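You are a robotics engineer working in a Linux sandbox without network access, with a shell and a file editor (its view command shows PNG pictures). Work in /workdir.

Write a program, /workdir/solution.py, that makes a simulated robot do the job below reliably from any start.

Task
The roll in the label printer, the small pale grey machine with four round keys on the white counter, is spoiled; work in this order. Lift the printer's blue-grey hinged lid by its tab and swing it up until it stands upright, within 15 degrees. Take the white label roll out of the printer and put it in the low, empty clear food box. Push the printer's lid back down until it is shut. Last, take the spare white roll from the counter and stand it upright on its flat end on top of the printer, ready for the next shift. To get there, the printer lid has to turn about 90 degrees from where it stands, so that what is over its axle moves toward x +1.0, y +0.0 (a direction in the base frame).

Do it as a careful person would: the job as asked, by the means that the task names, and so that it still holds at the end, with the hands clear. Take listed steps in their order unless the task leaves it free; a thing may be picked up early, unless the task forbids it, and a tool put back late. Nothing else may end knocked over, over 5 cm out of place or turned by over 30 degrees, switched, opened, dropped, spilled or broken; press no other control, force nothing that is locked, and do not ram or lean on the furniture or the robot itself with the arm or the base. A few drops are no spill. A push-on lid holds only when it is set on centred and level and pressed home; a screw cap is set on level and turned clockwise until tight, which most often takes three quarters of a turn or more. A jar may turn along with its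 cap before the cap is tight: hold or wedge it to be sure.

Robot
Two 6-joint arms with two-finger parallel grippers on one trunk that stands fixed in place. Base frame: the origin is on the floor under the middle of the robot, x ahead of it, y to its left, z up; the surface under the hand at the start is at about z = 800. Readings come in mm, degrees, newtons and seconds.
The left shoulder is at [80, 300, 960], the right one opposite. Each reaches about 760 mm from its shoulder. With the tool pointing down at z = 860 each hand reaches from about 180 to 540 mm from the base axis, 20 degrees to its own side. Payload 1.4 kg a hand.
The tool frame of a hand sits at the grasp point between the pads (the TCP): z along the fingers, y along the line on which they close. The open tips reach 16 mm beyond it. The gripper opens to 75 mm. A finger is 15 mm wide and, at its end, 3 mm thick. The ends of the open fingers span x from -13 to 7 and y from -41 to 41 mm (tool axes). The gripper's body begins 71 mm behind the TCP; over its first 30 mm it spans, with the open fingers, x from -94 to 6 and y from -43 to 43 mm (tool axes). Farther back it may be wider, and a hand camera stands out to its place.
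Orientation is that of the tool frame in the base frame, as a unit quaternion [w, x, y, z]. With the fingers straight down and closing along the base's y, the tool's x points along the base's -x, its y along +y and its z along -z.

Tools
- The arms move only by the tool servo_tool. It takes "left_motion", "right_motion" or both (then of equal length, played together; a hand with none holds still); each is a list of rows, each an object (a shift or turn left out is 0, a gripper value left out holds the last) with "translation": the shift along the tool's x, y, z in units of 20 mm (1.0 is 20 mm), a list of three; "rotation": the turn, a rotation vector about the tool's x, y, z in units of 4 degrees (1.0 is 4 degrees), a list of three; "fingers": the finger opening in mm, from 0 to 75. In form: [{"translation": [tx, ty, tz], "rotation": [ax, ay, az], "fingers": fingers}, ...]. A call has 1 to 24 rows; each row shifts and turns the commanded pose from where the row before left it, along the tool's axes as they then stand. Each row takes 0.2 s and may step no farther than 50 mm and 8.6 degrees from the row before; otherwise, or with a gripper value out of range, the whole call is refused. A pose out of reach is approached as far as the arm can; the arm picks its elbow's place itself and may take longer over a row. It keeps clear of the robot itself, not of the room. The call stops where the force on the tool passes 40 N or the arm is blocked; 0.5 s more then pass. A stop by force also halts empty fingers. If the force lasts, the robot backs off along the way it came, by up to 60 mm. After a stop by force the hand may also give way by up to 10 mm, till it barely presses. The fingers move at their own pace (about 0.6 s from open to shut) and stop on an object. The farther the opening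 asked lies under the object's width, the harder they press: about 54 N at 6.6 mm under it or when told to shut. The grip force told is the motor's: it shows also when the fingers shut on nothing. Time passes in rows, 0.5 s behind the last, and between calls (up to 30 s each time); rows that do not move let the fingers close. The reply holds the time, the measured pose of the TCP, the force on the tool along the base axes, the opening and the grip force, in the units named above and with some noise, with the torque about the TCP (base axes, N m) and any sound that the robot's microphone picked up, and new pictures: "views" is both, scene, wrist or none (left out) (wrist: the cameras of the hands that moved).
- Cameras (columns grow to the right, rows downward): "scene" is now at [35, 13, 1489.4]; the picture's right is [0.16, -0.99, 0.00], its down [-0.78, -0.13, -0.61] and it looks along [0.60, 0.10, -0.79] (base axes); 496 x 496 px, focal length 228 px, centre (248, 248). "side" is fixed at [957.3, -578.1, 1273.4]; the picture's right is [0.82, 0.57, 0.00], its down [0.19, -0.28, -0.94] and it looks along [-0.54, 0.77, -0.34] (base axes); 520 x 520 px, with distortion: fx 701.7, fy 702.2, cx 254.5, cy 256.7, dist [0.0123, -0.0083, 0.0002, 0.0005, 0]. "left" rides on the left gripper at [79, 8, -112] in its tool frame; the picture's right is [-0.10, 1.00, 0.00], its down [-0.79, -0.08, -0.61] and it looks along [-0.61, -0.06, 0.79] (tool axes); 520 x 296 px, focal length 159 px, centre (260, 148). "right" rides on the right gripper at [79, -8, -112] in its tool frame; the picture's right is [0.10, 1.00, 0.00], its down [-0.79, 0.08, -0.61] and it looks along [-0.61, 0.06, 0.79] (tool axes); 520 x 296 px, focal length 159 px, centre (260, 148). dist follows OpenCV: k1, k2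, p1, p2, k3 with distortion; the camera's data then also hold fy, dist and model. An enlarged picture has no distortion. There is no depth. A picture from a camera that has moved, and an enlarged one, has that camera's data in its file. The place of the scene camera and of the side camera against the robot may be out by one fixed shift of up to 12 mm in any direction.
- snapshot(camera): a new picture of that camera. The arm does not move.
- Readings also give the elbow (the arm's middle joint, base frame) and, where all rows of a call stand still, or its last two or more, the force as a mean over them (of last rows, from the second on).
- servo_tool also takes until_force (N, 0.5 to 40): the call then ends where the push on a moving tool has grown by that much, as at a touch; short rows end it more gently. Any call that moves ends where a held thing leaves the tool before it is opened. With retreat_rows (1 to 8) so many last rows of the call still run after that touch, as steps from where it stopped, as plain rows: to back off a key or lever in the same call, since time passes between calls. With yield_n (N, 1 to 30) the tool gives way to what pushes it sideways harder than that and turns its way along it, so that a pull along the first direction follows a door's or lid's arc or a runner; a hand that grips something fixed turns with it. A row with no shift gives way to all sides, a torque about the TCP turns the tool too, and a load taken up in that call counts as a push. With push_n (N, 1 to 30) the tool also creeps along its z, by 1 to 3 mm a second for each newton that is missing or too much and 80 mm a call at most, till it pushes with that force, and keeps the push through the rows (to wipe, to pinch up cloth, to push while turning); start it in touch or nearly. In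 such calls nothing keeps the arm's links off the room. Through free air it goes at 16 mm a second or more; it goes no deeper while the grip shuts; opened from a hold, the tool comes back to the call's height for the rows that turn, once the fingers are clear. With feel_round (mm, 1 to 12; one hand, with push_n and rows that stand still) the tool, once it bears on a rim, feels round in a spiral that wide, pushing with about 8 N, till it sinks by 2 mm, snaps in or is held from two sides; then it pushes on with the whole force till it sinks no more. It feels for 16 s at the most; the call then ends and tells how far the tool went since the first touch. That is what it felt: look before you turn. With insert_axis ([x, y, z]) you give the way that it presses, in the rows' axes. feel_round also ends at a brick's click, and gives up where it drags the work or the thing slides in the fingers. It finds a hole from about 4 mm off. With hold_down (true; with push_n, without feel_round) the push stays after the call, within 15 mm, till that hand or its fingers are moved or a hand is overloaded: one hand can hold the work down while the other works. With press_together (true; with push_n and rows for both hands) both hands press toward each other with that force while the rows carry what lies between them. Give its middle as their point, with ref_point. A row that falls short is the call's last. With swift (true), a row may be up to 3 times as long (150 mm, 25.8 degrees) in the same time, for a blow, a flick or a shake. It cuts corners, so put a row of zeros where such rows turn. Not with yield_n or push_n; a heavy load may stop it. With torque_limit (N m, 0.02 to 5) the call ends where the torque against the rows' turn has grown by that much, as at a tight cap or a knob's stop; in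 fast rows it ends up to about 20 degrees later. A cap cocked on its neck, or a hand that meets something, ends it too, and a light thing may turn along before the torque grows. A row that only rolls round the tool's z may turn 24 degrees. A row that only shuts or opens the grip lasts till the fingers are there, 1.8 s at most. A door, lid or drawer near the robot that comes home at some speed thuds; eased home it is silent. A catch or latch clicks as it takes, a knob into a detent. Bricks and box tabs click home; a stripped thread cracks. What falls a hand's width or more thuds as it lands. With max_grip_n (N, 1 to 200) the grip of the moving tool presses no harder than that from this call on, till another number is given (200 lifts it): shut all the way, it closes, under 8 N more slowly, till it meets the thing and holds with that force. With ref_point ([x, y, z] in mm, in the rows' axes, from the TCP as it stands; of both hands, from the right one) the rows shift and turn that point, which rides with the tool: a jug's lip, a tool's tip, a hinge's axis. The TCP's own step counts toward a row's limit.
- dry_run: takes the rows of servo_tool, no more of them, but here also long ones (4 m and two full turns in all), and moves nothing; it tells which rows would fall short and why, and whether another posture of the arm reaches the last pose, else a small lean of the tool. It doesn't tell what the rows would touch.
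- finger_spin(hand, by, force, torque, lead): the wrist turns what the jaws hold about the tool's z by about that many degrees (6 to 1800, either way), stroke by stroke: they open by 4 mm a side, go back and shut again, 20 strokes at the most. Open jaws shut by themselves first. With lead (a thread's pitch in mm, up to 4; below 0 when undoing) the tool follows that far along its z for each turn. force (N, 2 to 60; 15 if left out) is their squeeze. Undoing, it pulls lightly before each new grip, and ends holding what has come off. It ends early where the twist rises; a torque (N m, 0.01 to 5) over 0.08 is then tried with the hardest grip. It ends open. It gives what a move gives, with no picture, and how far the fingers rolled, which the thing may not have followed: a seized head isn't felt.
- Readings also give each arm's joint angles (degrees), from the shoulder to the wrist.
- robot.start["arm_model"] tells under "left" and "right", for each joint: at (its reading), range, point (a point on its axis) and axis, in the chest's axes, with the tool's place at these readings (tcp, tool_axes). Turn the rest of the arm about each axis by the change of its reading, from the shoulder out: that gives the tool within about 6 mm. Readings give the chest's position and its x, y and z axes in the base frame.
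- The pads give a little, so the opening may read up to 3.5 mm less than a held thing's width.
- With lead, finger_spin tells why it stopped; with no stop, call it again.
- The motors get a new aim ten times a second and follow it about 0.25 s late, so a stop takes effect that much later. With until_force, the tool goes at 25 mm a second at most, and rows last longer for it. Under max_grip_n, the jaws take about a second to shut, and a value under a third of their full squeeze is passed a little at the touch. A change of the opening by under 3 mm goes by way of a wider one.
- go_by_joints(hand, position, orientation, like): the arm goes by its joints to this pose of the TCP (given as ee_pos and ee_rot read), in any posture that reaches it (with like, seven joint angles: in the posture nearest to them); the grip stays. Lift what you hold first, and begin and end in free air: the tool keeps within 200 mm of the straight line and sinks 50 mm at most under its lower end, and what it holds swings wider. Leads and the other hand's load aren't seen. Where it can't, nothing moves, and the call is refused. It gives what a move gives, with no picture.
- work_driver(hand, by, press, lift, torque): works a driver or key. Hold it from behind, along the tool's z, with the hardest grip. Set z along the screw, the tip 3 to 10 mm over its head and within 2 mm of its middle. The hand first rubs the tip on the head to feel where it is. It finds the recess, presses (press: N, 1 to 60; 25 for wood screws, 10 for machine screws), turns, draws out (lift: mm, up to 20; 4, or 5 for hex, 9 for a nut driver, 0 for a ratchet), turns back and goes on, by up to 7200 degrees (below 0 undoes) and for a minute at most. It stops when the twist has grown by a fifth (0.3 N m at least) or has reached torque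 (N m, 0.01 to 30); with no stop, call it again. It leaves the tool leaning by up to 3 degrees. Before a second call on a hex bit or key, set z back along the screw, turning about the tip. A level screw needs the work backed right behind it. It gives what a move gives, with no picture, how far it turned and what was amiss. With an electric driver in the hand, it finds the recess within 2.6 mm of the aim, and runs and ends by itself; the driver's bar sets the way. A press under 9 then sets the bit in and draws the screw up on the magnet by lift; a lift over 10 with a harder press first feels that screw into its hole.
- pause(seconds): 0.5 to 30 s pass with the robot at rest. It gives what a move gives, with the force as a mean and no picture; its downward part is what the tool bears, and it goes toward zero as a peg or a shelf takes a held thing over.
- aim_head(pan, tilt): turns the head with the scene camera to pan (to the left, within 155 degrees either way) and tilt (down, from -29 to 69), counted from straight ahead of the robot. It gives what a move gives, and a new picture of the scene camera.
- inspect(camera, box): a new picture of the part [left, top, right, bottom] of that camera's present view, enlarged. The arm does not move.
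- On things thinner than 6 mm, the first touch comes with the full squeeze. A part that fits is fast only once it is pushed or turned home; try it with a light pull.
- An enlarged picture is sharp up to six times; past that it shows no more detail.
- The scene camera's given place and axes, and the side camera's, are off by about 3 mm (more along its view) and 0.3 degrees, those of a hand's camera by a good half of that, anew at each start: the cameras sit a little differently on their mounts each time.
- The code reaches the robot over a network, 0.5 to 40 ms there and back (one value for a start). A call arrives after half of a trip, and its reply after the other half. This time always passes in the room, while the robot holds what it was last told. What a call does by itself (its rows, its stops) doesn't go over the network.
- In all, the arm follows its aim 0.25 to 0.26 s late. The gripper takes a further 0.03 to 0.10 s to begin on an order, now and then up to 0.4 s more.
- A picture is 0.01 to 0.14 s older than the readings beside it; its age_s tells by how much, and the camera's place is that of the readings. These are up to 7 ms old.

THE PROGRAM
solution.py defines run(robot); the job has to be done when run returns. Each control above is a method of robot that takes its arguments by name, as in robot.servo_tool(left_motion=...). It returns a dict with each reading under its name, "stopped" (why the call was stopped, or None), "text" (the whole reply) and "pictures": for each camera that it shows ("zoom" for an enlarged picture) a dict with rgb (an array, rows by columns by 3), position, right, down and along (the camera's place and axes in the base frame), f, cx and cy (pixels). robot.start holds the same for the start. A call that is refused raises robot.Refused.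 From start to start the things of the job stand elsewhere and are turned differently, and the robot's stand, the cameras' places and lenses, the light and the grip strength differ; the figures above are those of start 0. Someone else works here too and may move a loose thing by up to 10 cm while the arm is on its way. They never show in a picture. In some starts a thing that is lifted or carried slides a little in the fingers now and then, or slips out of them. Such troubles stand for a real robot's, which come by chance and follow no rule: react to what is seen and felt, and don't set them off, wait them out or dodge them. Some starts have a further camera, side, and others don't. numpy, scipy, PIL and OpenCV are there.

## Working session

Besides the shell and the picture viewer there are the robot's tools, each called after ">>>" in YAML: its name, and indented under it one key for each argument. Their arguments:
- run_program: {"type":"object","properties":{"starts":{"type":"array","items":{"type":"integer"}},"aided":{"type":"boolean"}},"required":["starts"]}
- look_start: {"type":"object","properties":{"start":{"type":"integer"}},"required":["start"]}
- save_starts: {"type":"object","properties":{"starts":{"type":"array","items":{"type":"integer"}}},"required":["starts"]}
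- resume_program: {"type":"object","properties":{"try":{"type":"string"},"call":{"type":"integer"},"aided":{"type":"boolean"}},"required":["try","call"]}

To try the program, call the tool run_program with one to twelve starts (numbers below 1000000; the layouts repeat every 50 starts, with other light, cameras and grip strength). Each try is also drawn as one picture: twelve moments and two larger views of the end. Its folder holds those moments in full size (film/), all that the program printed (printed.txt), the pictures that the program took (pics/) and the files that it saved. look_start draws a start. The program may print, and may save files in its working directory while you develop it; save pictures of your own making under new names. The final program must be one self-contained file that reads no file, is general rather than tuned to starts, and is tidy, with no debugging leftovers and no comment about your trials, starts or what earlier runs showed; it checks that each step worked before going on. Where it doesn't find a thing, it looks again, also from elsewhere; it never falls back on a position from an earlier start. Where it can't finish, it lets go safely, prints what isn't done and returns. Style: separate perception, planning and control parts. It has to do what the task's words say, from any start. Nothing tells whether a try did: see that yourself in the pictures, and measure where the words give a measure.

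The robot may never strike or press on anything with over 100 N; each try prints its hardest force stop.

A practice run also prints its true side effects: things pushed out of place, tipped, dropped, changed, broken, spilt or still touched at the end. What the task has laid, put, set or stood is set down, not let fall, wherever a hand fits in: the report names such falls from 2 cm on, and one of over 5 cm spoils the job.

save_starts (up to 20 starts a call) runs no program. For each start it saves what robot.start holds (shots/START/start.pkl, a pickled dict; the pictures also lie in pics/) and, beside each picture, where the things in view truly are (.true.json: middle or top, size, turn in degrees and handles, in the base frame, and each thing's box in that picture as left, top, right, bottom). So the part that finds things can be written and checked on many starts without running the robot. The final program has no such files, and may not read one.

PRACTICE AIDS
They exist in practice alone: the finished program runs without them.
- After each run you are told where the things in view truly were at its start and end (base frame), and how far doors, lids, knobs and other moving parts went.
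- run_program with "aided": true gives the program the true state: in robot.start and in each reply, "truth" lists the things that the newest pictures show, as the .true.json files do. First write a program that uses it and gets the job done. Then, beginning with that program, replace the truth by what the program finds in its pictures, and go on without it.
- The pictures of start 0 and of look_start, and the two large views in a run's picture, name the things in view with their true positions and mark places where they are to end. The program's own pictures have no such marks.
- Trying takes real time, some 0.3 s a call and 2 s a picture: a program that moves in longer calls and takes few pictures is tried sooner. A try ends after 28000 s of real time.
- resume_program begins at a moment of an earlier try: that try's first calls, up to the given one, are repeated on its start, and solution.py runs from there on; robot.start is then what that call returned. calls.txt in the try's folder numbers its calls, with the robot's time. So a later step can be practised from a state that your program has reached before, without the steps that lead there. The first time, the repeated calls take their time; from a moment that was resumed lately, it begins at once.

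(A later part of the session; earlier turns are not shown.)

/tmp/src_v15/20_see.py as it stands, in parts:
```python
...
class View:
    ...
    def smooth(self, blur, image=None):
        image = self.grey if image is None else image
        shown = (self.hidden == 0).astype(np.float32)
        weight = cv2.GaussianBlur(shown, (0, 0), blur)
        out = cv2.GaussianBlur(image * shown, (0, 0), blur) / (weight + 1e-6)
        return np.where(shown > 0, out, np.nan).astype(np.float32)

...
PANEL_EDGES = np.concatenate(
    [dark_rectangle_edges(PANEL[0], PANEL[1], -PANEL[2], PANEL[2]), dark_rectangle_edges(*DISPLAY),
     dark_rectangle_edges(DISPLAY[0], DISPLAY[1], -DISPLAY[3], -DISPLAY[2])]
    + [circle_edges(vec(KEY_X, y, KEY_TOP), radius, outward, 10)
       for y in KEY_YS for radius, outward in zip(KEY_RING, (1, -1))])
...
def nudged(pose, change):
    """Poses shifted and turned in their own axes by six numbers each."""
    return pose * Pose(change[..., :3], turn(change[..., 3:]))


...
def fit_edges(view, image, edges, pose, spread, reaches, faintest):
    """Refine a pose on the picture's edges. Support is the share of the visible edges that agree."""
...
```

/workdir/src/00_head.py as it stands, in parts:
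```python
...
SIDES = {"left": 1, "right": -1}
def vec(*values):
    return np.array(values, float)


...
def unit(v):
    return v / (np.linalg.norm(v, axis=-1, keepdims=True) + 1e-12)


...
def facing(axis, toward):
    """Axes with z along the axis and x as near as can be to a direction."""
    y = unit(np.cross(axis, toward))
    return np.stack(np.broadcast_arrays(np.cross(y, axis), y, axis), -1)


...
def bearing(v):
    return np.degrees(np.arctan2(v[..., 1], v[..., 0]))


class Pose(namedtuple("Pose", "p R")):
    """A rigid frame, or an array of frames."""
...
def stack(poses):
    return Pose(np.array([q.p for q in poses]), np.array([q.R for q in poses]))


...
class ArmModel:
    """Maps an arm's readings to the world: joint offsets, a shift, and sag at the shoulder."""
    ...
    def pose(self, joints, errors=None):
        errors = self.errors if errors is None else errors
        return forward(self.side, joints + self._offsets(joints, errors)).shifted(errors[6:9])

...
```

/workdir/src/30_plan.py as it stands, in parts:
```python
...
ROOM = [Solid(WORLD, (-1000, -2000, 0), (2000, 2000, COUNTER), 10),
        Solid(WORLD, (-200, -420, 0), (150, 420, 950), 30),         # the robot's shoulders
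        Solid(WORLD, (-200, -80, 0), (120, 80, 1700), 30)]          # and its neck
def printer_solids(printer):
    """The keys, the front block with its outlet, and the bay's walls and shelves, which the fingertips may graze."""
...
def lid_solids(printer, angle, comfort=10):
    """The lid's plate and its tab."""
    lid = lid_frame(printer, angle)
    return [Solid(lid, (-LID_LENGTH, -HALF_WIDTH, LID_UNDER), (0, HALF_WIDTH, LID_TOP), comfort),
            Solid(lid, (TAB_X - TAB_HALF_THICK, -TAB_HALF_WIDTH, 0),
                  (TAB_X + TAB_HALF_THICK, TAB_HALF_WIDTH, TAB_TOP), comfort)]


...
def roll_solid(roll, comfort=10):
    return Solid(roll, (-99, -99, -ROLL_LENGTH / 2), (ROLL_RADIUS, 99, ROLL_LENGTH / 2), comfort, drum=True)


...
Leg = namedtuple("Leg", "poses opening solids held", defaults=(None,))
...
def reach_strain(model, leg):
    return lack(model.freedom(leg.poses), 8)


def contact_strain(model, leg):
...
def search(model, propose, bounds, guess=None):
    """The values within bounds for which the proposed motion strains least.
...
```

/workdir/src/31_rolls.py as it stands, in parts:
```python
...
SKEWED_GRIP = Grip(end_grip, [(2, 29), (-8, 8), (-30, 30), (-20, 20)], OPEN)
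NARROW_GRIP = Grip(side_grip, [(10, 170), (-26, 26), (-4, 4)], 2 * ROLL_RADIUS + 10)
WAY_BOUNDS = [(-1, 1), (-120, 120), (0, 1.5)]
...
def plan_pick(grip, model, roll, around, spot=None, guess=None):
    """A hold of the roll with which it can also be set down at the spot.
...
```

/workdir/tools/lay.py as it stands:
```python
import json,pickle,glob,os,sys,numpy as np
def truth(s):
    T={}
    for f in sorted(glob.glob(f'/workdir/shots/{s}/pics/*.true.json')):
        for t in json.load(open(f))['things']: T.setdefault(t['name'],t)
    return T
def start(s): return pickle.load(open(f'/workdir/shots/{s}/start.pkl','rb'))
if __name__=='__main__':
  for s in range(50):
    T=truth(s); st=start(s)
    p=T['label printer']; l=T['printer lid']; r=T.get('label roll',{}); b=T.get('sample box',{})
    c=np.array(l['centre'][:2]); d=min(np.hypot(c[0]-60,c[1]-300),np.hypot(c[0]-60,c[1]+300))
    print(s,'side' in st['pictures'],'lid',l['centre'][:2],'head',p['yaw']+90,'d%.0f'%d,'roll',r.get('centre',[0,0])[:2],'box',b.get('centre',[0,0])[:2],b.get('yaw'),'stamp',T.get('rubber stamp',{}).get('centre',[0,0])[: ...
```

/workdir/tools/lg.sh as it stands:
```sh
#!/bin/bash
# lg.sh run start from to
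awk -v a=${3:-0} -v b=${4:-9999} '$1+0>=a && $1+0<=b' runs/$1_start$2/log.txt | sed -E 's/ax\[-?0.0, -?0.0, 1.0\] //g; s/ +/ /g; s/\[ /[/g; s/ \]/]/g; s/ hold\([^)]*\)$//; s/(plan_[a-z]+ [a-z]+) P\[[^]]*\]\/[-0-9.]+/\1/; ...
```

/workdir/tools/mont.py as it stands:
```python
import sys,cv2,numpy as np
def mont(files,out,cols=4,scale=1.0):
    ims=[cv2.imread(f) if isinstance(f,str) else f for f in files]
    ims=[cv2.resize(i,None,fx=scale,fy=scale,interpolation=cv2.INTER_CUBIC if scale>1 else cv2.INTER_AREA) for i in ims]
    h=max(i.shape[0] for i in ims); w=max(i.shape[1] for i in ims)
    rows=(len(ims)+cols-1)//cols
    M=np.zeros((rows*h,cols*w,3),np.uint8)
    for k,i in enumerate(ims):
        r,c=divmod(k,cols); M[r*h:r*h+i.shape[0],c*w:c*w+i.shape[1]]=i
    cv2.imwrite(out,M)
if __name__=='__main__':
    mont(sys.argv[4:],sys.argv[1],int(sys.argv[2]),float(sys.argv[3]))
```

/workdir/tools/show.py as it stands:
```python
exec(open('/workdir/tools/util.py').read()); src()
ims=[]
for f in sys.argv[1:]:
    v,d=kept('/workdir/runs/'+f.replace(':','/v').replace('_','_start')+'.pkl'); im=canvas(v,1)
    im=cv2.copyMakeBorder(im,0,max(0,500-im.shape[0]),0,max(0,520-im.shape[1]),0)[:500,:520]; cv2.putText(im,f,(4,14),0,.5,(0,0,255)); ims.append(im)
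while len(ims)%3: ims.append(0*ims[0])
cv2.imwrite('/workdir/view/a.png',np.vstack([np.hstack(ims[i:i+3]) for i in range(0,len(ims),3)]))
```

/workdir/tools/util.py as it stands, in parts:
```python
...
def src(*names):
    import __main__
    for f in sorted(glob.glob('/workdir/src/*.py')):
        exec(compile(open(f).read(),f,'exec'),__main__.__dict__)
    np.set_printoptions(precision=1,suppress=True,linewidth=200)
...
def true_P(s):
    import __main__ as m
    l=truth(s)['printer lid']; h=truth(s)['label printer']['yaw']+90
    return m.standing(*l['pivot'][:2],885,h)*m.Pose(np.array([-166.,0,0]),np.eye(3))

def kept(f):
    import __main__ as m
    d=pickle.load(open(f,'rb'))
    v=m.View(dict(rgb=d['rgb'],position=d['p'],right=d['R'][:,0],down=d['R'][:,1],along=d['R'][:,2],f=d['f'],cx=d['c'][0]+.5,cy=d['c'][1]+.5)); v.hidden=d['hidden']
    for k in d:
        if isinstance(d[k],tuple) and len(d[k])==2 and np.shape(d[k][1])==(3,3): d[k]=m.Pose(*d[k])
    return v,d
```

```bash
cd /workdir; cat src/30_plan.py | sed -n 1,175p
```

```text
# ======================================================================================
# Planning
# ======================================================================================

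# ---- What is in the way ----

class Solid(namedtuple("Solid", "frame low high comfort rounding drum", defaults=(0.0, False))):
    """A block, or a drum about z, and the distance that the hand likes to keep from it."""

    def distance(self, points):
        """Signed distances of points, given as rows of x, y and z."""
        back = np.swapaxes(self.frame.R, -1, -2).astype(np.float32)
        x, y, z = np.moveaxis(back @ (points - self.frame.p[..., None].astype(np.float32)), -2, 0)
        local = (np.sqrt(x * x + y * y), 0.0, z) if self.drum else (x, y, z)
        a, b, c = (np.maximum(float(lo) - v, v - float(hi)) for v, lo, hi in zip(local, self.low, self.high))
        outside = np.sqrt(np.maximum(a, 0) ** 2 + np.maximum(b, 0) ** 2 + np.maximum(c, 0) ** 2)
        return outside + np.minimum(np.maximum(np.maximum(a, b), c), 0) - self.rounding


class Clutter(namedtuple("Clutter", "chart comfort")):
    """Unknown things on the counter. They may be flat, so they deter the hand but never bar it."""

    def distance(self, points):
        x, y, z = np.moveaxis(points, -2, 0)
        return np.maximum(np.maximum(self.chart.to_clutter(x, y), z - COUNTER - CLUTTER_HEIGHT), 0) + 0.45 * self.comfort


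ROOM = [Solid(WORLD, (-1000, -2000, 0), (2000, 2000, COUNTER), 10),
        Solid(WORLD, (-200, -420, 0), (150, 420, 950), 30),         # the robot's shoulders
        Solid(WORLD, (-200, -80, 0), (120, 80, 1700), 30)]          # and its neck


def printer_solids(printer):
    """The keys, the front block with its outlet, and the bay's walls and shelves, which the fingertips may graze."""
    back, side, foot = HINGE[0], HALF_WIDTH, COUNTER - PANEL_HEIGHT - 30
    blocks = [((KEY_X - 11, -68, -20), (KEY_X + 11, 68, KEY_TOP), 12),
              ((FRONT, -side, foot), (BAY_FRONT, side, 0), 6),
              ((OUTLET_FRONT, -45, foot), (FRONT, 45, -25), 8),
              ((BAY_BACK, -side, foot), (back, side, 0), 6),
              ((BAY_START, BAY_SIDE, foot), (back, side, 0), 6),
              ((BAY_START, -side, foot), (back, -BAY_SIDE, 0), 6),
              ((BAY_START, SHELF_EDGE, foot), (back, side, SHELF_TOP - 2), 3),
              ((BAY_START, -side, foot), (back, -SHELF_EDGE, SHELF_TOP - 2), 3),
              ((BAY_START, -side, foot), (back, side, BAY_FLOOR), 3)]
    return [Solid(printer, *block) for block in blocks]


def printer_bulk(printer, top):
    return Solid(printer, (FRONT, -HALF_WIDTH, -100), (HINGE[0], HALF_WIDTH, top), 0)


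def lid_solids(printer, angle, comfort=10):
    """The lid's plate and its tab."""
    lid = lid_frame(printer, angle)
    return [Solid(lid, (-LID_LENGTH, -HALF_WIDTH, LID_UNDER), (0, HALF_WIDTH, LID_TOP), comfort),
            Solid(lid, (TAB_X - TAB_HALF_THICK, -TAB_HALF_WIDTH, 0),
                  (TAB_X + TAB_HALF_THICK, TAB_HALF_WIDTH, TAB_TOP), comfort)]


def box_solids(box, comfort=7):
    """The four leaning walls."""
    walls = []
    for heading in (0, 90, 180, 270):
        across, along = (0, 1) if heading % 180 == 0 else (1, 0)
        lean = math.degrees(math.atan2(BOX_MOUTH[across] - BOX_FOOT[across], BOX_MOUTH[2]))
        frame = box * standing(0, 0, 0, heading) * Pose(BOX_FOOT[across] * X, about(Y, lean))
        walls.append(Solid(frame, (0, -BOX_RIM[along], -20), (5, BOX_RIM[along], BOX_RIM[2] + 1), comfort))
    return walls


def roll_solid(roll, comfort=10):
    return Solid(roll, (-99, -99, -ROLL_LENGTH / 2), (ROLL_RADIUS, 99, ROLL_LENGTH / 2), comfort, drum=True)


def arm_solids(model, tool):
    """The other arm, with its tool at a pose."""
    joints = skeleton(model.side, model.joints(tool)[0])[0] + model.errors[6:9]
    solids = [Solid(tool, (-96, -55, -90), (7, 55, -50), 25), Solid(tool, (-60, -42, -50), (7, 42, -10), 25),
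              Solid(tool, (-44, 0, -190), (-44, 0, -90), 25, 32), Solid(tool, (0, 0, -128), (87, 0, -128), 25, 20)]
    for start, end in zip(joints[1:], joints[2:]):
        link = Pose(start, Rotation.align_vectors(end - start, Z)[0].as_matrix())
        solids.append(Solid(link, (0, 0, 0), (0, 0, np.linalg.norm(end - start)), 30, 50))
    return solids


# ---- The shape of the hand and of what it holds ----

def finger_points():
    """Points on the finger at the +y side when shut: the edges of both faces, and the inner face."""
    corners = np.array(FINGER_OUTLINE[-2:] + FINGER_OUTLINE[:-4], float)
    points = [(x, 0, z) for z in range(-50, 10, 10) for x in range(-4, z - 10, -14)]
    for gap, share in ((6, 0), (11, 1)):
        for a, b in zip(corners, corners[1:]):
            steps = np.linspace(0, 1, math.ceil(np.linalg.norm(b - a) / gap), endpoint=False)
            points += [(x, share * thick, z) for x, z, thick in a + steps[:, None] * (b - a)]
    return np.array(points)


FINGER_POINTS = finger_points()
HAND_BALLS = np.array(
    [(x, y, -78, 16) for x in (-84, -58, -32, -6) for y in (-32, -11, 11, 32)]
    + [(-44, 0, z, 32) for z in (-105, -135, -165)] + [(x, 0, -131, 10) for x in (5, 30, 55)]
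    + [(87, y, -123, 17) for y in (-8, 8)], float)
ROLL_POINTS = np.array([(ROLL_RADIUS * math.cos(a), ROLL_RADIUS * math.sin(a), z * ROLL_LENGTH / 2)
                        for a in np.radians(np.arange(0, 360, 22.5)) for z in (-1, 0, 1)])

# A stretch of motion: tool poses (samples by steps), the fingers' opening, what to keep clear of,
# and the frame of a held roll in the tool.
Leg = namedtuple("Leg", "poses opening solids held", defaults=(None,))
Plan = namedtuple("Plan", "side values legs strain cost")


def lack(room, comfort):
    """0 where there is comfortable room, 1 where there is none, and more beyond that."""
    return np.maximum(0, 1 - room / comfort)


def reach_strain(model, leg):
    return lack(model.freedom(leg.poses), 8)


def contact_strain(model, leg):
    poses = leg.poses
    if not leg.solids:
        return np.zeros(poses.p.shape[:-1])
    fingers = FINGER_POINTS + np.reshape(leg.opening, (-1, 1, 1, 1)) / 2 * Y
    elbow, wrist, hand = np.moveaxis(skeleton(model.side, model.joints(poses)[0])[0][..., 1:, :], -2, 0)
    links = np.stack([hand, wrist, 0.75 * wrist + 0.25 * elbow, 0.5 * (wrist + elbow)], -2) + model.errors[6:9]
    parts = [(poses.carry(fingers), 0), (poses.carry(fingers * vec(1, -1, 1)), 0),
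             (poses.carry(HAND_BALLS[:, :3]), HAND_BALLS[:, 3]), (links, vec(55, 45, 40, 40))]
    if leg.held is not None:
        parts.append(((poses * leg.held).carry(ROLL_POINTS), 0))
    points = np.swapaxes(np.concatenate([p for p, _ in parts], -2), -1, -2).astype(np.float32, order="C")
    radii = np.concatenate([np.broadcast_to(r, p.shape[-2]) for p, r in parts]).astype(np.float32)
    return np.max([lack((solid.distance(points) - radii).min(-1), solid.comfort) for solid in leg.solids], 0)


def search(model, propose, bounds, guess=None):
    """The values within bounds for which the proposed motion strains least.

    propose(*values) takes columns of samples and returns legs, further strains and a penalty.
    A plan can be carried out if its strain is under 1.
    """
    random, (low, high) = np.random.default_rng(0), np.array(bounds, float).T
    everything = (reach_strain, contact_strain)

    def rate(samples, checks):
        legs, strains, penalty = propose(*samples.T[..., None])
        strains = list(strains) + [check(model, leg) for leg in legs for check in checks]
        worst = np.array([s.max(-1) for s in strains])
        cost = (worst ** 2 + 5 * np.maximum(worst - 0.85, 0)).sum(0) + 0.5 * sum((s ** 2).mean(-1) for s in strains)
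        return cost + penalty[:, 0], worst.max(0), legs

    def fittest(samples, count, checks):
        costs = np.concatenate([rate(part, checks)[0] for part in np.array_split(samples, len(samples) // 300 + 1)])
        return samples[np.argsort(costs)[:count]]

    best = np.array([low if guess is None else guess], float)
    if guess is None or rate(best, everything)[0][0] > 0.1:
        reachable = fittest(random.uniform(low, high, (1000 * len(low), len(low))), 70 * len(low), (reach_strain,))
        best = fittest(np.concatenate([best, reachable]), 40, everything)
        for keep in np.geomspace(30, 5, len(low) + 2).astype(int):
            first, second, third = best[random.integers(len(best), size=(3, 150))]
            noise = random.normal(size=first.shape) * (high - low) * 0.15 ** random.uniform(1, 2.6, (150, 1))
            children = np.clip(first + random.uniform(0, 0.7, (150, 1)) * (second - third) + noise, low, high)
            best = fittest(np.concatenate([best, children]), keep, everything)
    cost, strain, legs = rate(best[:1], everything)
    return Plan(model.side, best[0], [unstack(leg.poses.pick(0)) for leg in legs], strain[0], cost[0])


def cheapest(plans):
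    return min(plans, key=lambda plan: plan.cost)


def holding(point, axes, in_tool=np.zeros(3)):
```

```bash
cd /workdir; cat tools/t_wedge2.py; cat src/40_ctl.py
```

```text
exec(open('/workdir/tools/util.py').read()); src()
part=int(sys.argv[1]); OP=float(sys.argv[3])
SG=Grip(side_grip,[(10,170),(-27,27),(-6,6)])
names=['room']*3+['keys','front','outlet','back','wallL','wallR','shelfL','shelfR','floor','lid','tab','roll']
def pick_leg(side, roll, hold, around, *way):
    return Leg(way_to(side, roll, hold, 80, *way), OP, around + [roll_solid(roll, 4)])
for lay in list(eval(sys.argv[2]))[part::2]:
    P=true_P(lay); out=[]
    around=ROOM+printer_solids(P)+lid_solids(P,89.)
    for sgn in (1,-1):
        roll=P*Pose(vec(111,0,-28),about(X,-sgn*45.))
        for side in SIDES:
            M=ArmModel(side); p,h=plan_pick(SG,M,roll,around)
            poses=stack(p.legs[0]); poses=Pose(poses.p[None],poses.R[None])
            st={n:contact_strain(M,Leg(poses,OP,[s])).max() for n,s in zip(names,around+[roll_solid(roll,4)])}; st['reach']=reach_strain(M,Leg(poses,OP,[])).max()
            out.append(f"{side[0]}{p.strain:.2f} {p.values[:3].round()} "+','.join(n for n in st if st[n]>0.8*p.strain))
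    print(lay,round(bearing(P.R[:,0])),' | '.join(out),flush=True)
# ======================================================================================
# Control
# ======================================================================================

ROW_SHIFT, ROW_TURN, ROWS_PER_CALL = 20.0, 4.0, 24
FREE_STEP, CARRY_STEP, NEAR_STEP, FINE_STEP = 30.0, 18.0, 8.0, 4.0
MOST_LEAD = vec(4, 4, 4, 15, 6, 4)
HEAD_TILT = 52.0


def spread_out(start, waypoints, step):
    """Poses along straight lines through the waypoints, no farther apart than a step."""
    poses = []
    for end in waypoints:
        distance, angle = start.gap(end)
        count = max(1, math.ceil(max(distance / step, angle / min(7.0, 1.0 + step / 4))))
        poses += [start.toward(end, k / count) for k in range(1, count + 1)]
        start = end
    return poses


class Head:
    """The scene camera."""

    def __init__(self, robot):
        self.robot, self.correction, self.picture, self.pan = robot, WORLD, None, None

    def aim(self, pan):
        if pan != self.pan:
            self.pan, self.picture = pan, self.robot.aim_head(pan=pan, tilt=HEAD_TILT)["pictures"]["scene"]

    def look(self, points):
        """An enlarged picture of these points."""
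        box = View(self.picture, self.correction).box_around(points)
        return View(self.robot.inspect(camera="scene", box=box)["pictures"]["zoom"], self.correction)


class Arm:
    """Moves one arm through world poses and keeps its latest readings."""

    def __init__(self, robot, side):
        self.robot, self.side, self.model = robot, side, ArmModel(side)
        self.reply = robot.start
        self.first_reading = self.reading()
        self.command = self.reading()       # the servo's own aim, in the readings' frame
        self.aim = self.pose()              # where the tool should be, in the world
        self.trim = np.zeros(3)             # lead of the command that makes up for friction
        self.opening = OPEN
        self.hold = None                    # how it holds a roll
        self.way_out = []                   # poses that lead back to free air

    def value(self, name):
        return self.reply[f"{self.side}_{name}"]

    def reading(self):
        w, x, y, z = self.value("ee_rot")
        return Pose(vec(*self.value("ee_pos")), Rotation.from_quat([x, y, z, w]).as_matrix())

    def pose(self):
        return self.model.to_world(self.reading())

    def width(self):
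        return self.value("grip_width")

    def holds(self, width):
        return -4.5 < self.width() - width < 2.5

    def _send(self, commands, fingers=None, **options):
        """Run commanded poses, one a row. Returns why the arm stopped, if it did."""
        for first in range(0, len(commands), ROWS_PER_CALL):
            rows = []
            for command in commands[first:first + ROWS_PER_CALL]:
                step = self.command.inverse() * command
                rows.append({"translation": (step.p / ROW_SHIFT).tolist(),
                             "rotation": (rotvec_of(step.R) / ROW_TURN).tolist()})
                if fingers is not None:
                    rows[-1]["fingers"] = float(fingers)
                self.command = command
            self.reply = self.robot.servo_tool(**{f"{self.side}_motion": rows}, **options)
            if self.reply["stopped"] or "out of reach" in self.reply["text"]:
                self.command, self.aim, self.trim = self.reading(), self.pose(), np.zeros(3)
                return self.reply["stopped"] or "out of reach"
        return None

    def follow(self, waypoints, step=FREE_STEP, **options):
        """Move through world poses. Returns why the arm stopped early, if it did."""
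        targets = [within_reach(self.side, self.model.to_reading(pose).shifted(self.trim)) for pose in waypoints]
        self.aim = waypoints[-1]
        return self._send(spread_out(self.command, targets, step), **options)

    def move(self, waypoints, step=FREE_STEP, **options):
        """Move through world poses where nothing should be in the way."""
        stopped = self.follow(waypoints, step, **options)
        if stopped:
            raise Trouble(f"the {self.side} arm was stopped: {stopped}")

    def settle(self, tolerance=1.8, tries=2):
        """Lead the command until the soft joints have brought the tool to its aim."""
        for _ in range(tries):
            miss = self.aim.p - self.pose().p
            if np.linalg.norm(miss) < tolerance:
                break
            self.trim = np.clip(self.trim + miss, -10, 10)
            self.move([self.aim, self.aim], FINE_STEP)

    def enter(self, way, touch=False):
        """Follow a way into a tight place, correcting as it goes, but not once it is in touch."""
        for k, pose in enumerate(way[1:], 1):
            self.way_out = way[:k][::-1]
            self.move([pose], NEAR_STEP)
            if k < len(way) - 1 or not touch:
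                self.settle(tries=2 if k == len(way) - 2 else 1)

    def leave(self):
        way, self.way_out, self.trim = self.way_out, self.way_out[-1:], np.zeros(3)
        if way:
            self.move(way, NEAR_STEP)
        self.way_out = []

    def haul(self, waypoints):
        """Take a load through poses, then lead each joint by as much as it lags, up to a limit."""
        self.move(waypoints, FINE_STEP)
        goal, lead = self.model.joints(self.aim)[0], np.zeros(6)
        for _ in range(4):
            if self.pose().gap(waypoints[-1])[0] < 5:
                break
            lead = np.clip(lead + 0.8 * (goal - inverse(self.side, self.reading())[0]), -MOST_LEAD, MOST_LEAD)
            if self._send(spread_out(self.command, [within_reach(self.side, forward(self.side, goal + lead))], FINE_STEP)):
                break

    def relax(self):
        """Stop pushing against whatever the hand touches."""
        self.trim = np.zeros(3)
        self.move([self.pose()], FINE_STEP)

    def set_fingers(self, opening, rows=4, **options):
        if opening != self.opening:
            self.opening = opening
            self._send([self.command] * rows, opening, **options)

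    def grip(self, force, width):
        """Shut the fingers with a limited force on something of a known width."""
        self.set_fingers(0.0, 7, max_grip_n=force)
        if not self.holds(width):
            raise Trouble(f"the {self.side} hand closed to {self.width():.0f} mm instead of {width:.0f} mm")

    def learn(self, in_tool, in_world, covariance):
        self.model.learn(self.reading(), in_tool, in_world, covariance)
        self.aim = self.model.to_world(self.command.shifted(-self.trim))

    def look(self, points):
        """An enlarged picture of these points by the hand camera, with the hand masked."""
        self._send([self.command] * 2)
        tool = self.pose()
        box = View(self.robot.start["pictures"][self.side], tool * self.first_reading.inverse()).box_around(points)
        view = View(self.robot.inspect(camera=self.side, box=box)["pictures"]["zoom"], tool * self.reading().inverse())
        for solid in hand_solids(self.width()):
            view.hide(tool.carry(solid))
        return view
```

```bash
cd /workdir; cat > tools/t_tumble.py <<'E'
exec(open('/workdir/tools/util.py').read()); src()
part=int(sys.argv[1])
names=['room']*3+['keys','front','outlet','back','wallL','wallR','shelfL','shelfR','floor','lid','tab','roll']
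for lay in list(eval(sys.argv[2]))[part::2]:
    P=true_P(lay); out=[]
    around=ROOM+printer_solids(P)+lid_solids(P,86.5)
    for ax in ([-0.79,0.11,-0.6],[0.79,0.11,-0.6]):
        roll=P*Pose(vec(114 if ax[0]<0 else 107,-5,-32.5),facing(unit(vec(*ax)),X))
        for side in SIDES:
            M=ArmModel(side); p,h,OP=plan_pick(NARROW_GRIP,M,roll,around)
            poses=stack(p.legs[0]); poses=Pose(poses.p[None],poses.R[None])
            st={n:contact_strain(M,Leg(poses,OP,[s])).max() for n,s in zip(names,around+[roll_solid(roll,5)])}; st['reach']=reach_strain(M,Leg(poses,OP,[])).max()
            out.append(f"{side[0]}{p.strain:.2f} {p.values[:3].round()} "+','.join(n for n in st if st[n]>0.8*p.strain))
    print(lay,round(bearing(P.R[:,0])),' | '.join(out),flush=True)
E
cat tools/par.sh; tools/par.sh tools/t_tumble.py "[40,0,3,5]"; python3 tools/show.py 024_240:079
```

```text
#!/bin/bash
export OMP_NUM_THREADS=1 OPENBLAS_NUM_THREADS=1
f=$1; shift
(python3 $f 0 "$@" > /tmp/o0 2>&1 & python3 $f 1 "$@" > /tmp/o1 2>&1; wait); cat /tmp/o0 /tmp/o1 | sort -n -s -k1,1 | sed 's/  */ /g'
0 0 l1.12 [90. 9. 4.] keys,shelfR,lid | r1.48 [92. 24. 4.] keys,front,lid | l0.29 [162. -19. 1.] shelfR | r3.78 [64. 20. 4.] front
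3 1 l1.11 [90. 13. 3.] keys,lid | r1.08 [91. 13. 4.] keys,lid | l0.34 [165. -19. 1.] front,shelfR | r0.16 [154. -18. 3.] lid,roll
5 18 l1.14 [90. 11. 4.] keys,lid | r1.10 [91. 16. 2.] keys,shelfR,lid | l2.01 [80. 19. 1.] front,lid | r0.16 [160. -19. 1.] shelfR
40 0 l1.17 [91. 12. 1.] keys,shelfR,lid | r1.07 [91. 13. 4.] keys,shelfR,lid | l0.70 [165. -12. 4.] front,reach | r0.06 [154. -19. 0.] lid
```

View /workdir/view/a.png

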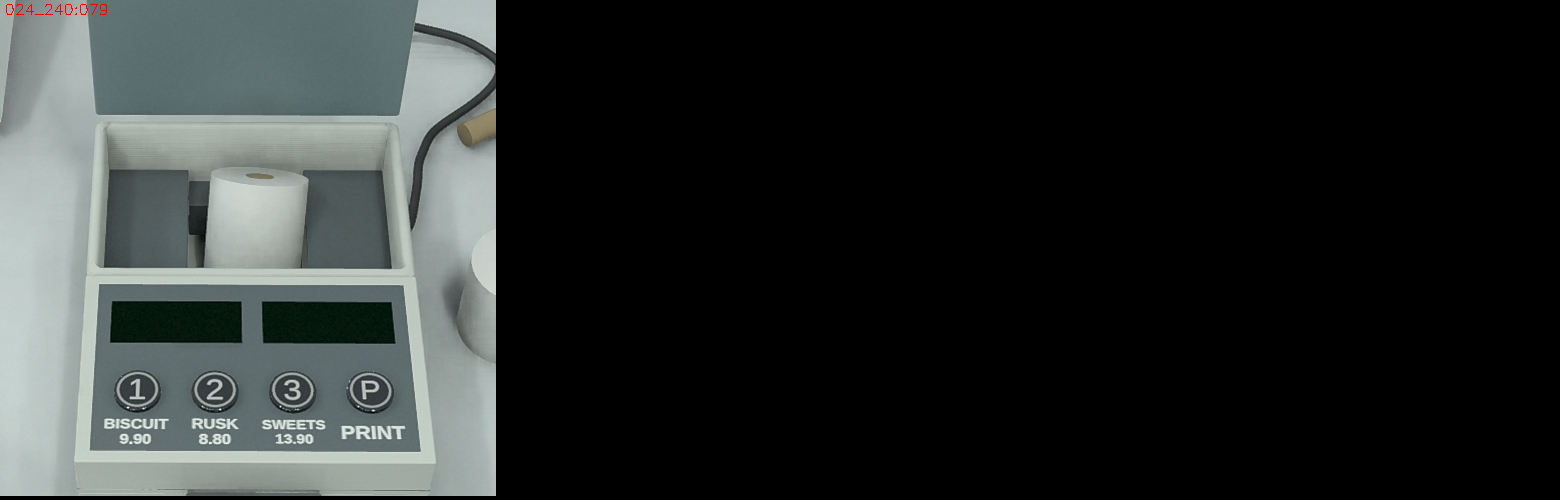

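```bash
cd /workdir; sed -i 's/^NARROW_GRIP = Grip(side_grip, \[(10, 170), (-26, 26), (-4, 4)\]/NARROW_GRIP = Grip(side_grip, [(10, 170), (-26, 26), (-4, 9)]/' src/31_rolls.py; grep -n NARROW_GRIP src/31_rolls.py; tools/par.sh tools/t_tumble.py "[40,0,3,5,8,9]"
```

```text
36:NARROW_GRIP = Grip(side_grip, [(10, 170), (-26, 26), (-4, 9)], 2 * ROLL_RADIUS + 10)
0 0 l0.75 [90. 8. 8.] keys,shelfR,lid | r1.35 [91. 22. 6.] keys,front,lid | l0.35 [165. -20. 1.] front,shelfR | r0.61 [168. -21. 6.] front
3 1 l0.88 [90. 6. 7.] keys,shelfR | r0.82 [90. 7. 7.] keys,lid | l0.36 [160. -11. 4.] front,reach | r0.02 [156. -20. 2.] roll
5 18 l0.81 [88. 1. 8.] keys,shelfR,lid | r0.86 [91. 12. 7.] keys,lid | l1.85 [144. -24. -1.] front | r0.10 [157. -20. 1.] roll
8 7 l0.98 [90. 11. 5.] keys,shelfR,lid | r0.86 [90. 11. 6.] keys,shelfR,lid | l0.31 [158. -12. 2.] shelfR | r0.18 [156. -19. -0.] shelfR
9 3 l0.82 [90. 6. 8.] keys,shelfR,lid | r0.82 [90. 12. 7.] keys,shelfR,lid | l0.10 [155. -18. 1.] front,lid | r0.05 [154. -20. 0.] roll
40 0 l1.00 [90. 5. 6.] keys,shelfR,lid | r0.76 [90. 8. 8.] keys,lid | l0.62 [166. -20. 0.] front,reach | r0.03 [155. -18. 1.] roll
```

```bash
cd /workdir; W=200 tools/lg.sh 024 232 | tail -32
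```

```text
119 plan_pick left -> plan(left strain 0.98 cost 3.15 [26.3 -0.3 9.9 9. -0.8 2.1 0.2 -1.7 2.6 64.7 0.8 -11.1 0.9]) hold([-0.3 0. 26.3]) 75.00 
119 plan_pick left -> plan(left strain 0.98 cost 3.15 [26.3 -0.3 9.9 9. -0.8 2.1 0.2 -1.7 2.6 64.7 0.8 -11.1 0.9]) hold([-0.3 0. 26.3]) 75.00 [3.5s]
119 plan_pick right -> plan(right strain 0.22 cost 0.49 [27.5 3.3 -2.9 -0.7 0.4 2.5 0.7 1.2 -1.1 -14.9 -0.3 -18.6 0.4]) hold([3.3 0. 27.5]) 75.00 [4.0s]
119 approach_bay old
123 fit_panel -> fit(P[498.7 3.3 884.4]/73.5 0.97) 
123 plan_pick right -> plan(right strain 0.24 cost 0.48 [27.2 4.2 -3.1 0. 0.6 2.5 0.7 1.1 -0.2 -8.7 -0.3 -13.3 0.4]) hold([4.2 0. 27.2]) 75.00 [3.6s]
124 confirm_printer 
125 fit_panel -> fit(P[499.2 3.1 884.9]/73.4 0.87) 
133 . enter r at [527.3 98.7 866.8] miss [2.2 1.8 4.2] trim [0.3 1.2 -9.] F [2. -0. 2.] w 74.8
134 TRUE label roll [([536, 98, 839], -92, 90)]
134 . grip r at [527.3 99.8 863.9] miss [2.2 2.9 1.3] trim [0.3 1.2 -9.] F [-6. -5. 0.] w 58.3
135 TRUE label roll [([520, 79, 892], 79, 90)]
135 put_aside right
135 plan_place right hold([4.2 0. 27.2]) -> plan(right strain 0.00 cost 0.00 [-0.1 -0. 73.3 0.2 0. 0.]) 
135 set_down right
135 plan_place right hold([4.2 0. 27.2]) -> plan(right strain 0.00 cost 0.00 [-0.1 -0. 73.3 0.2 0. 0.]) 
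136 TRUE label roll [([524, 27, 957], 44, 89)]
136 DROPPING old from [523.7 35.7 960.8]
137 TRUE label roll [([526, 26, 912], 51, 90)]
138 TROUBLE in set_down the right arm was stopped: the held thing left the tool (practice)
138 stand_back 
142 find_printer 
143 fit_panel -> fit(P[504. -6.9 869.1]/61.3 0.20) 
143 search_printer 
145 fit_panel -> fit(P[579.9 -242.6 876.1]/91.7 0.26) 
146 search_printer 
148 fit_panel -> fit(P[561.8 -231.7 892.2]/90.9 0.25) 
149 search_printer 
151 fit_panel -> fit(P[501.6 -5.1 876.3]/58.2 0.20) 
151 TROUBLE in find_printer the printer is not to be seen
151 let_go 
151 END robot time 335.4 real 692 cpu 95
```

```bash
cd /workdir; cat > /tmp/t.py <<'E'
exec(open('/workdir/tools/util.py').read()); src()
v,d=kept('runs/024_start232/v143.pkl')
P=d['P']; image=v.smooth(0.6,255*(v.grey/255)**1.2)
sp=np.array((8, 8, 6, 0.3, 0.3, 4),float)
for reaches in [(8,6,4,3,3,2,1.2,1.2),(4,3,3,2,1.2,1.2),(3,2,1.2,1.2)]:
  for off in [(0,0,0,0,0,0),(3,-2,0,0,0,1),(6,5,0,0,0,-3)]:
    f=fit_edges(v,image,PANEL_EDGES,nudged(P,np.array(off,float)),3*sp,reaches,4); print(reaches,off,f.pose.p-P.p,round(f.support,2))
E
python3 /tmp/t.py; python3 tools/show.py 024_232:143
```

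```text
(8, 6, 4, 3, 3, 2, 1.2, 1.2) (0, 0, 0, 0, 0, 0) [ 0. -0. -0.] 0.68
(8, 6, 4, 3, 3, 2, 1.2, 1.2) (3, -2, 0, 0, 0, 1) [ 0. -0. -0.] 0.68
(8, 6, 4, 3, 3, 2, 1.2, 1.2) (6, 5, 0, 0, 0, -3) [-15.8   5.2  19.2] 0.18
(4, 3, 3, 2, 1.2, 1.2) (0, 0, 0, 0, 0, 0) [ 0. -0. -0.] 0.68
(4, 3, 3, 2, 1.2, 1.2) (3, -2, 0, 0, 0, 1) [ 0. -0. -0.] 0.68
(4, 3, 3, 2, 1.2, 1.2) (6, 5, 0, 0, 0, -3) [-2.3  7.3 -1.9] 0.17
(3, 2, 1.2, 1.2) (0, 0, 0, 0, 0, 0) [ 0. -0. -0.] 0.68
(3, 2, 1.2, 1.2) (3, -2, 0, 0, 0, 1) [-0. -0.  0.] 0.68
(3, 2, 1.2, 1.2) (6, 5, 0, 0, 0, -3) [-2.5  7.2 -1.2] 0.15
```

View /workdir/view/a.png

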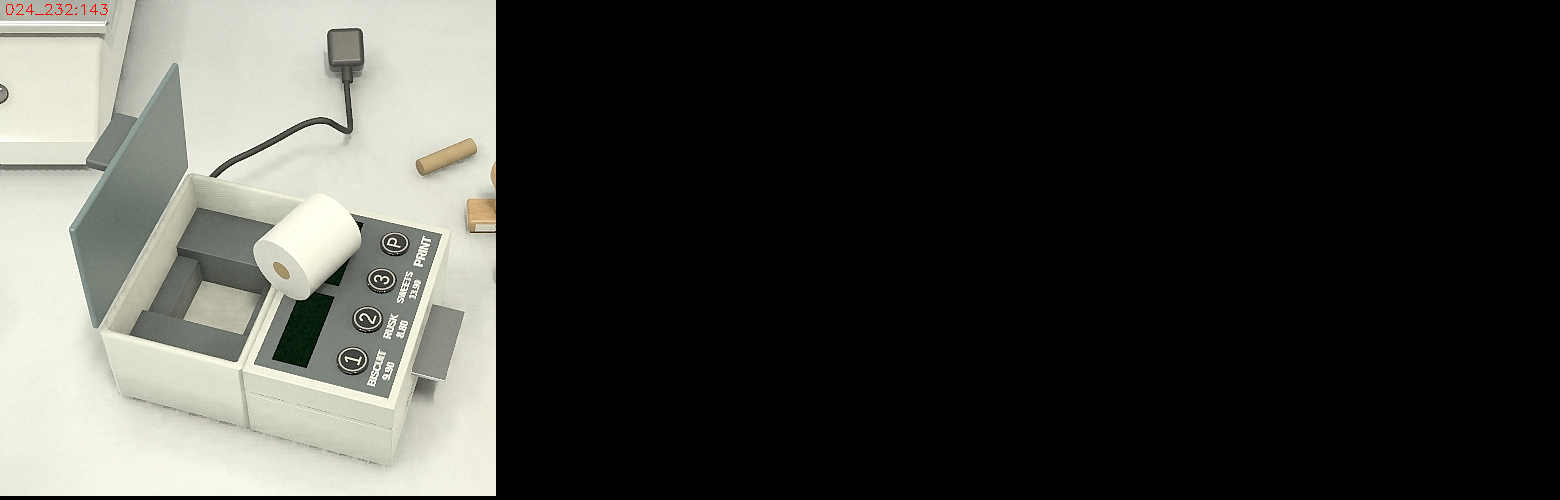

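```bash
cd /workdir; grep -H "fit_panel" runs/01[5-9]_*/log.txt runs/02*/log.txt | python3 -c "
import sys,re,collections
c=collections.Counter()
for l in sys.stdin:
    m=re.search(r' ([01]\.\d\d)\) *',l.split('->')[1])
    s=float(m.group(1)); c[round(s//0.05*0.05,2)]+=1
    if 0.33<s<0.62: print(re.sub(' +',' ',l.strip())[:170])
print(sorted(c.items()))
" | tail -42
```

```text
runs/019_start49/log.txt:110 fit_panel P[455. 92.6 885. ]/-74.7 -> fit(P[449.5 91.1 885.2]/-74.7 0.38)
[(0.05, 1), (0.1, 4), (0.15, 1), (0.2, 3), (0.25, 1), (0.35, 1), (0.6, 1), (0.65, 8), (0.7, 13), (0.75, 12), (0.8, 38), (0.85, 135), (0.9, 207), (0.95, 1184)]
```

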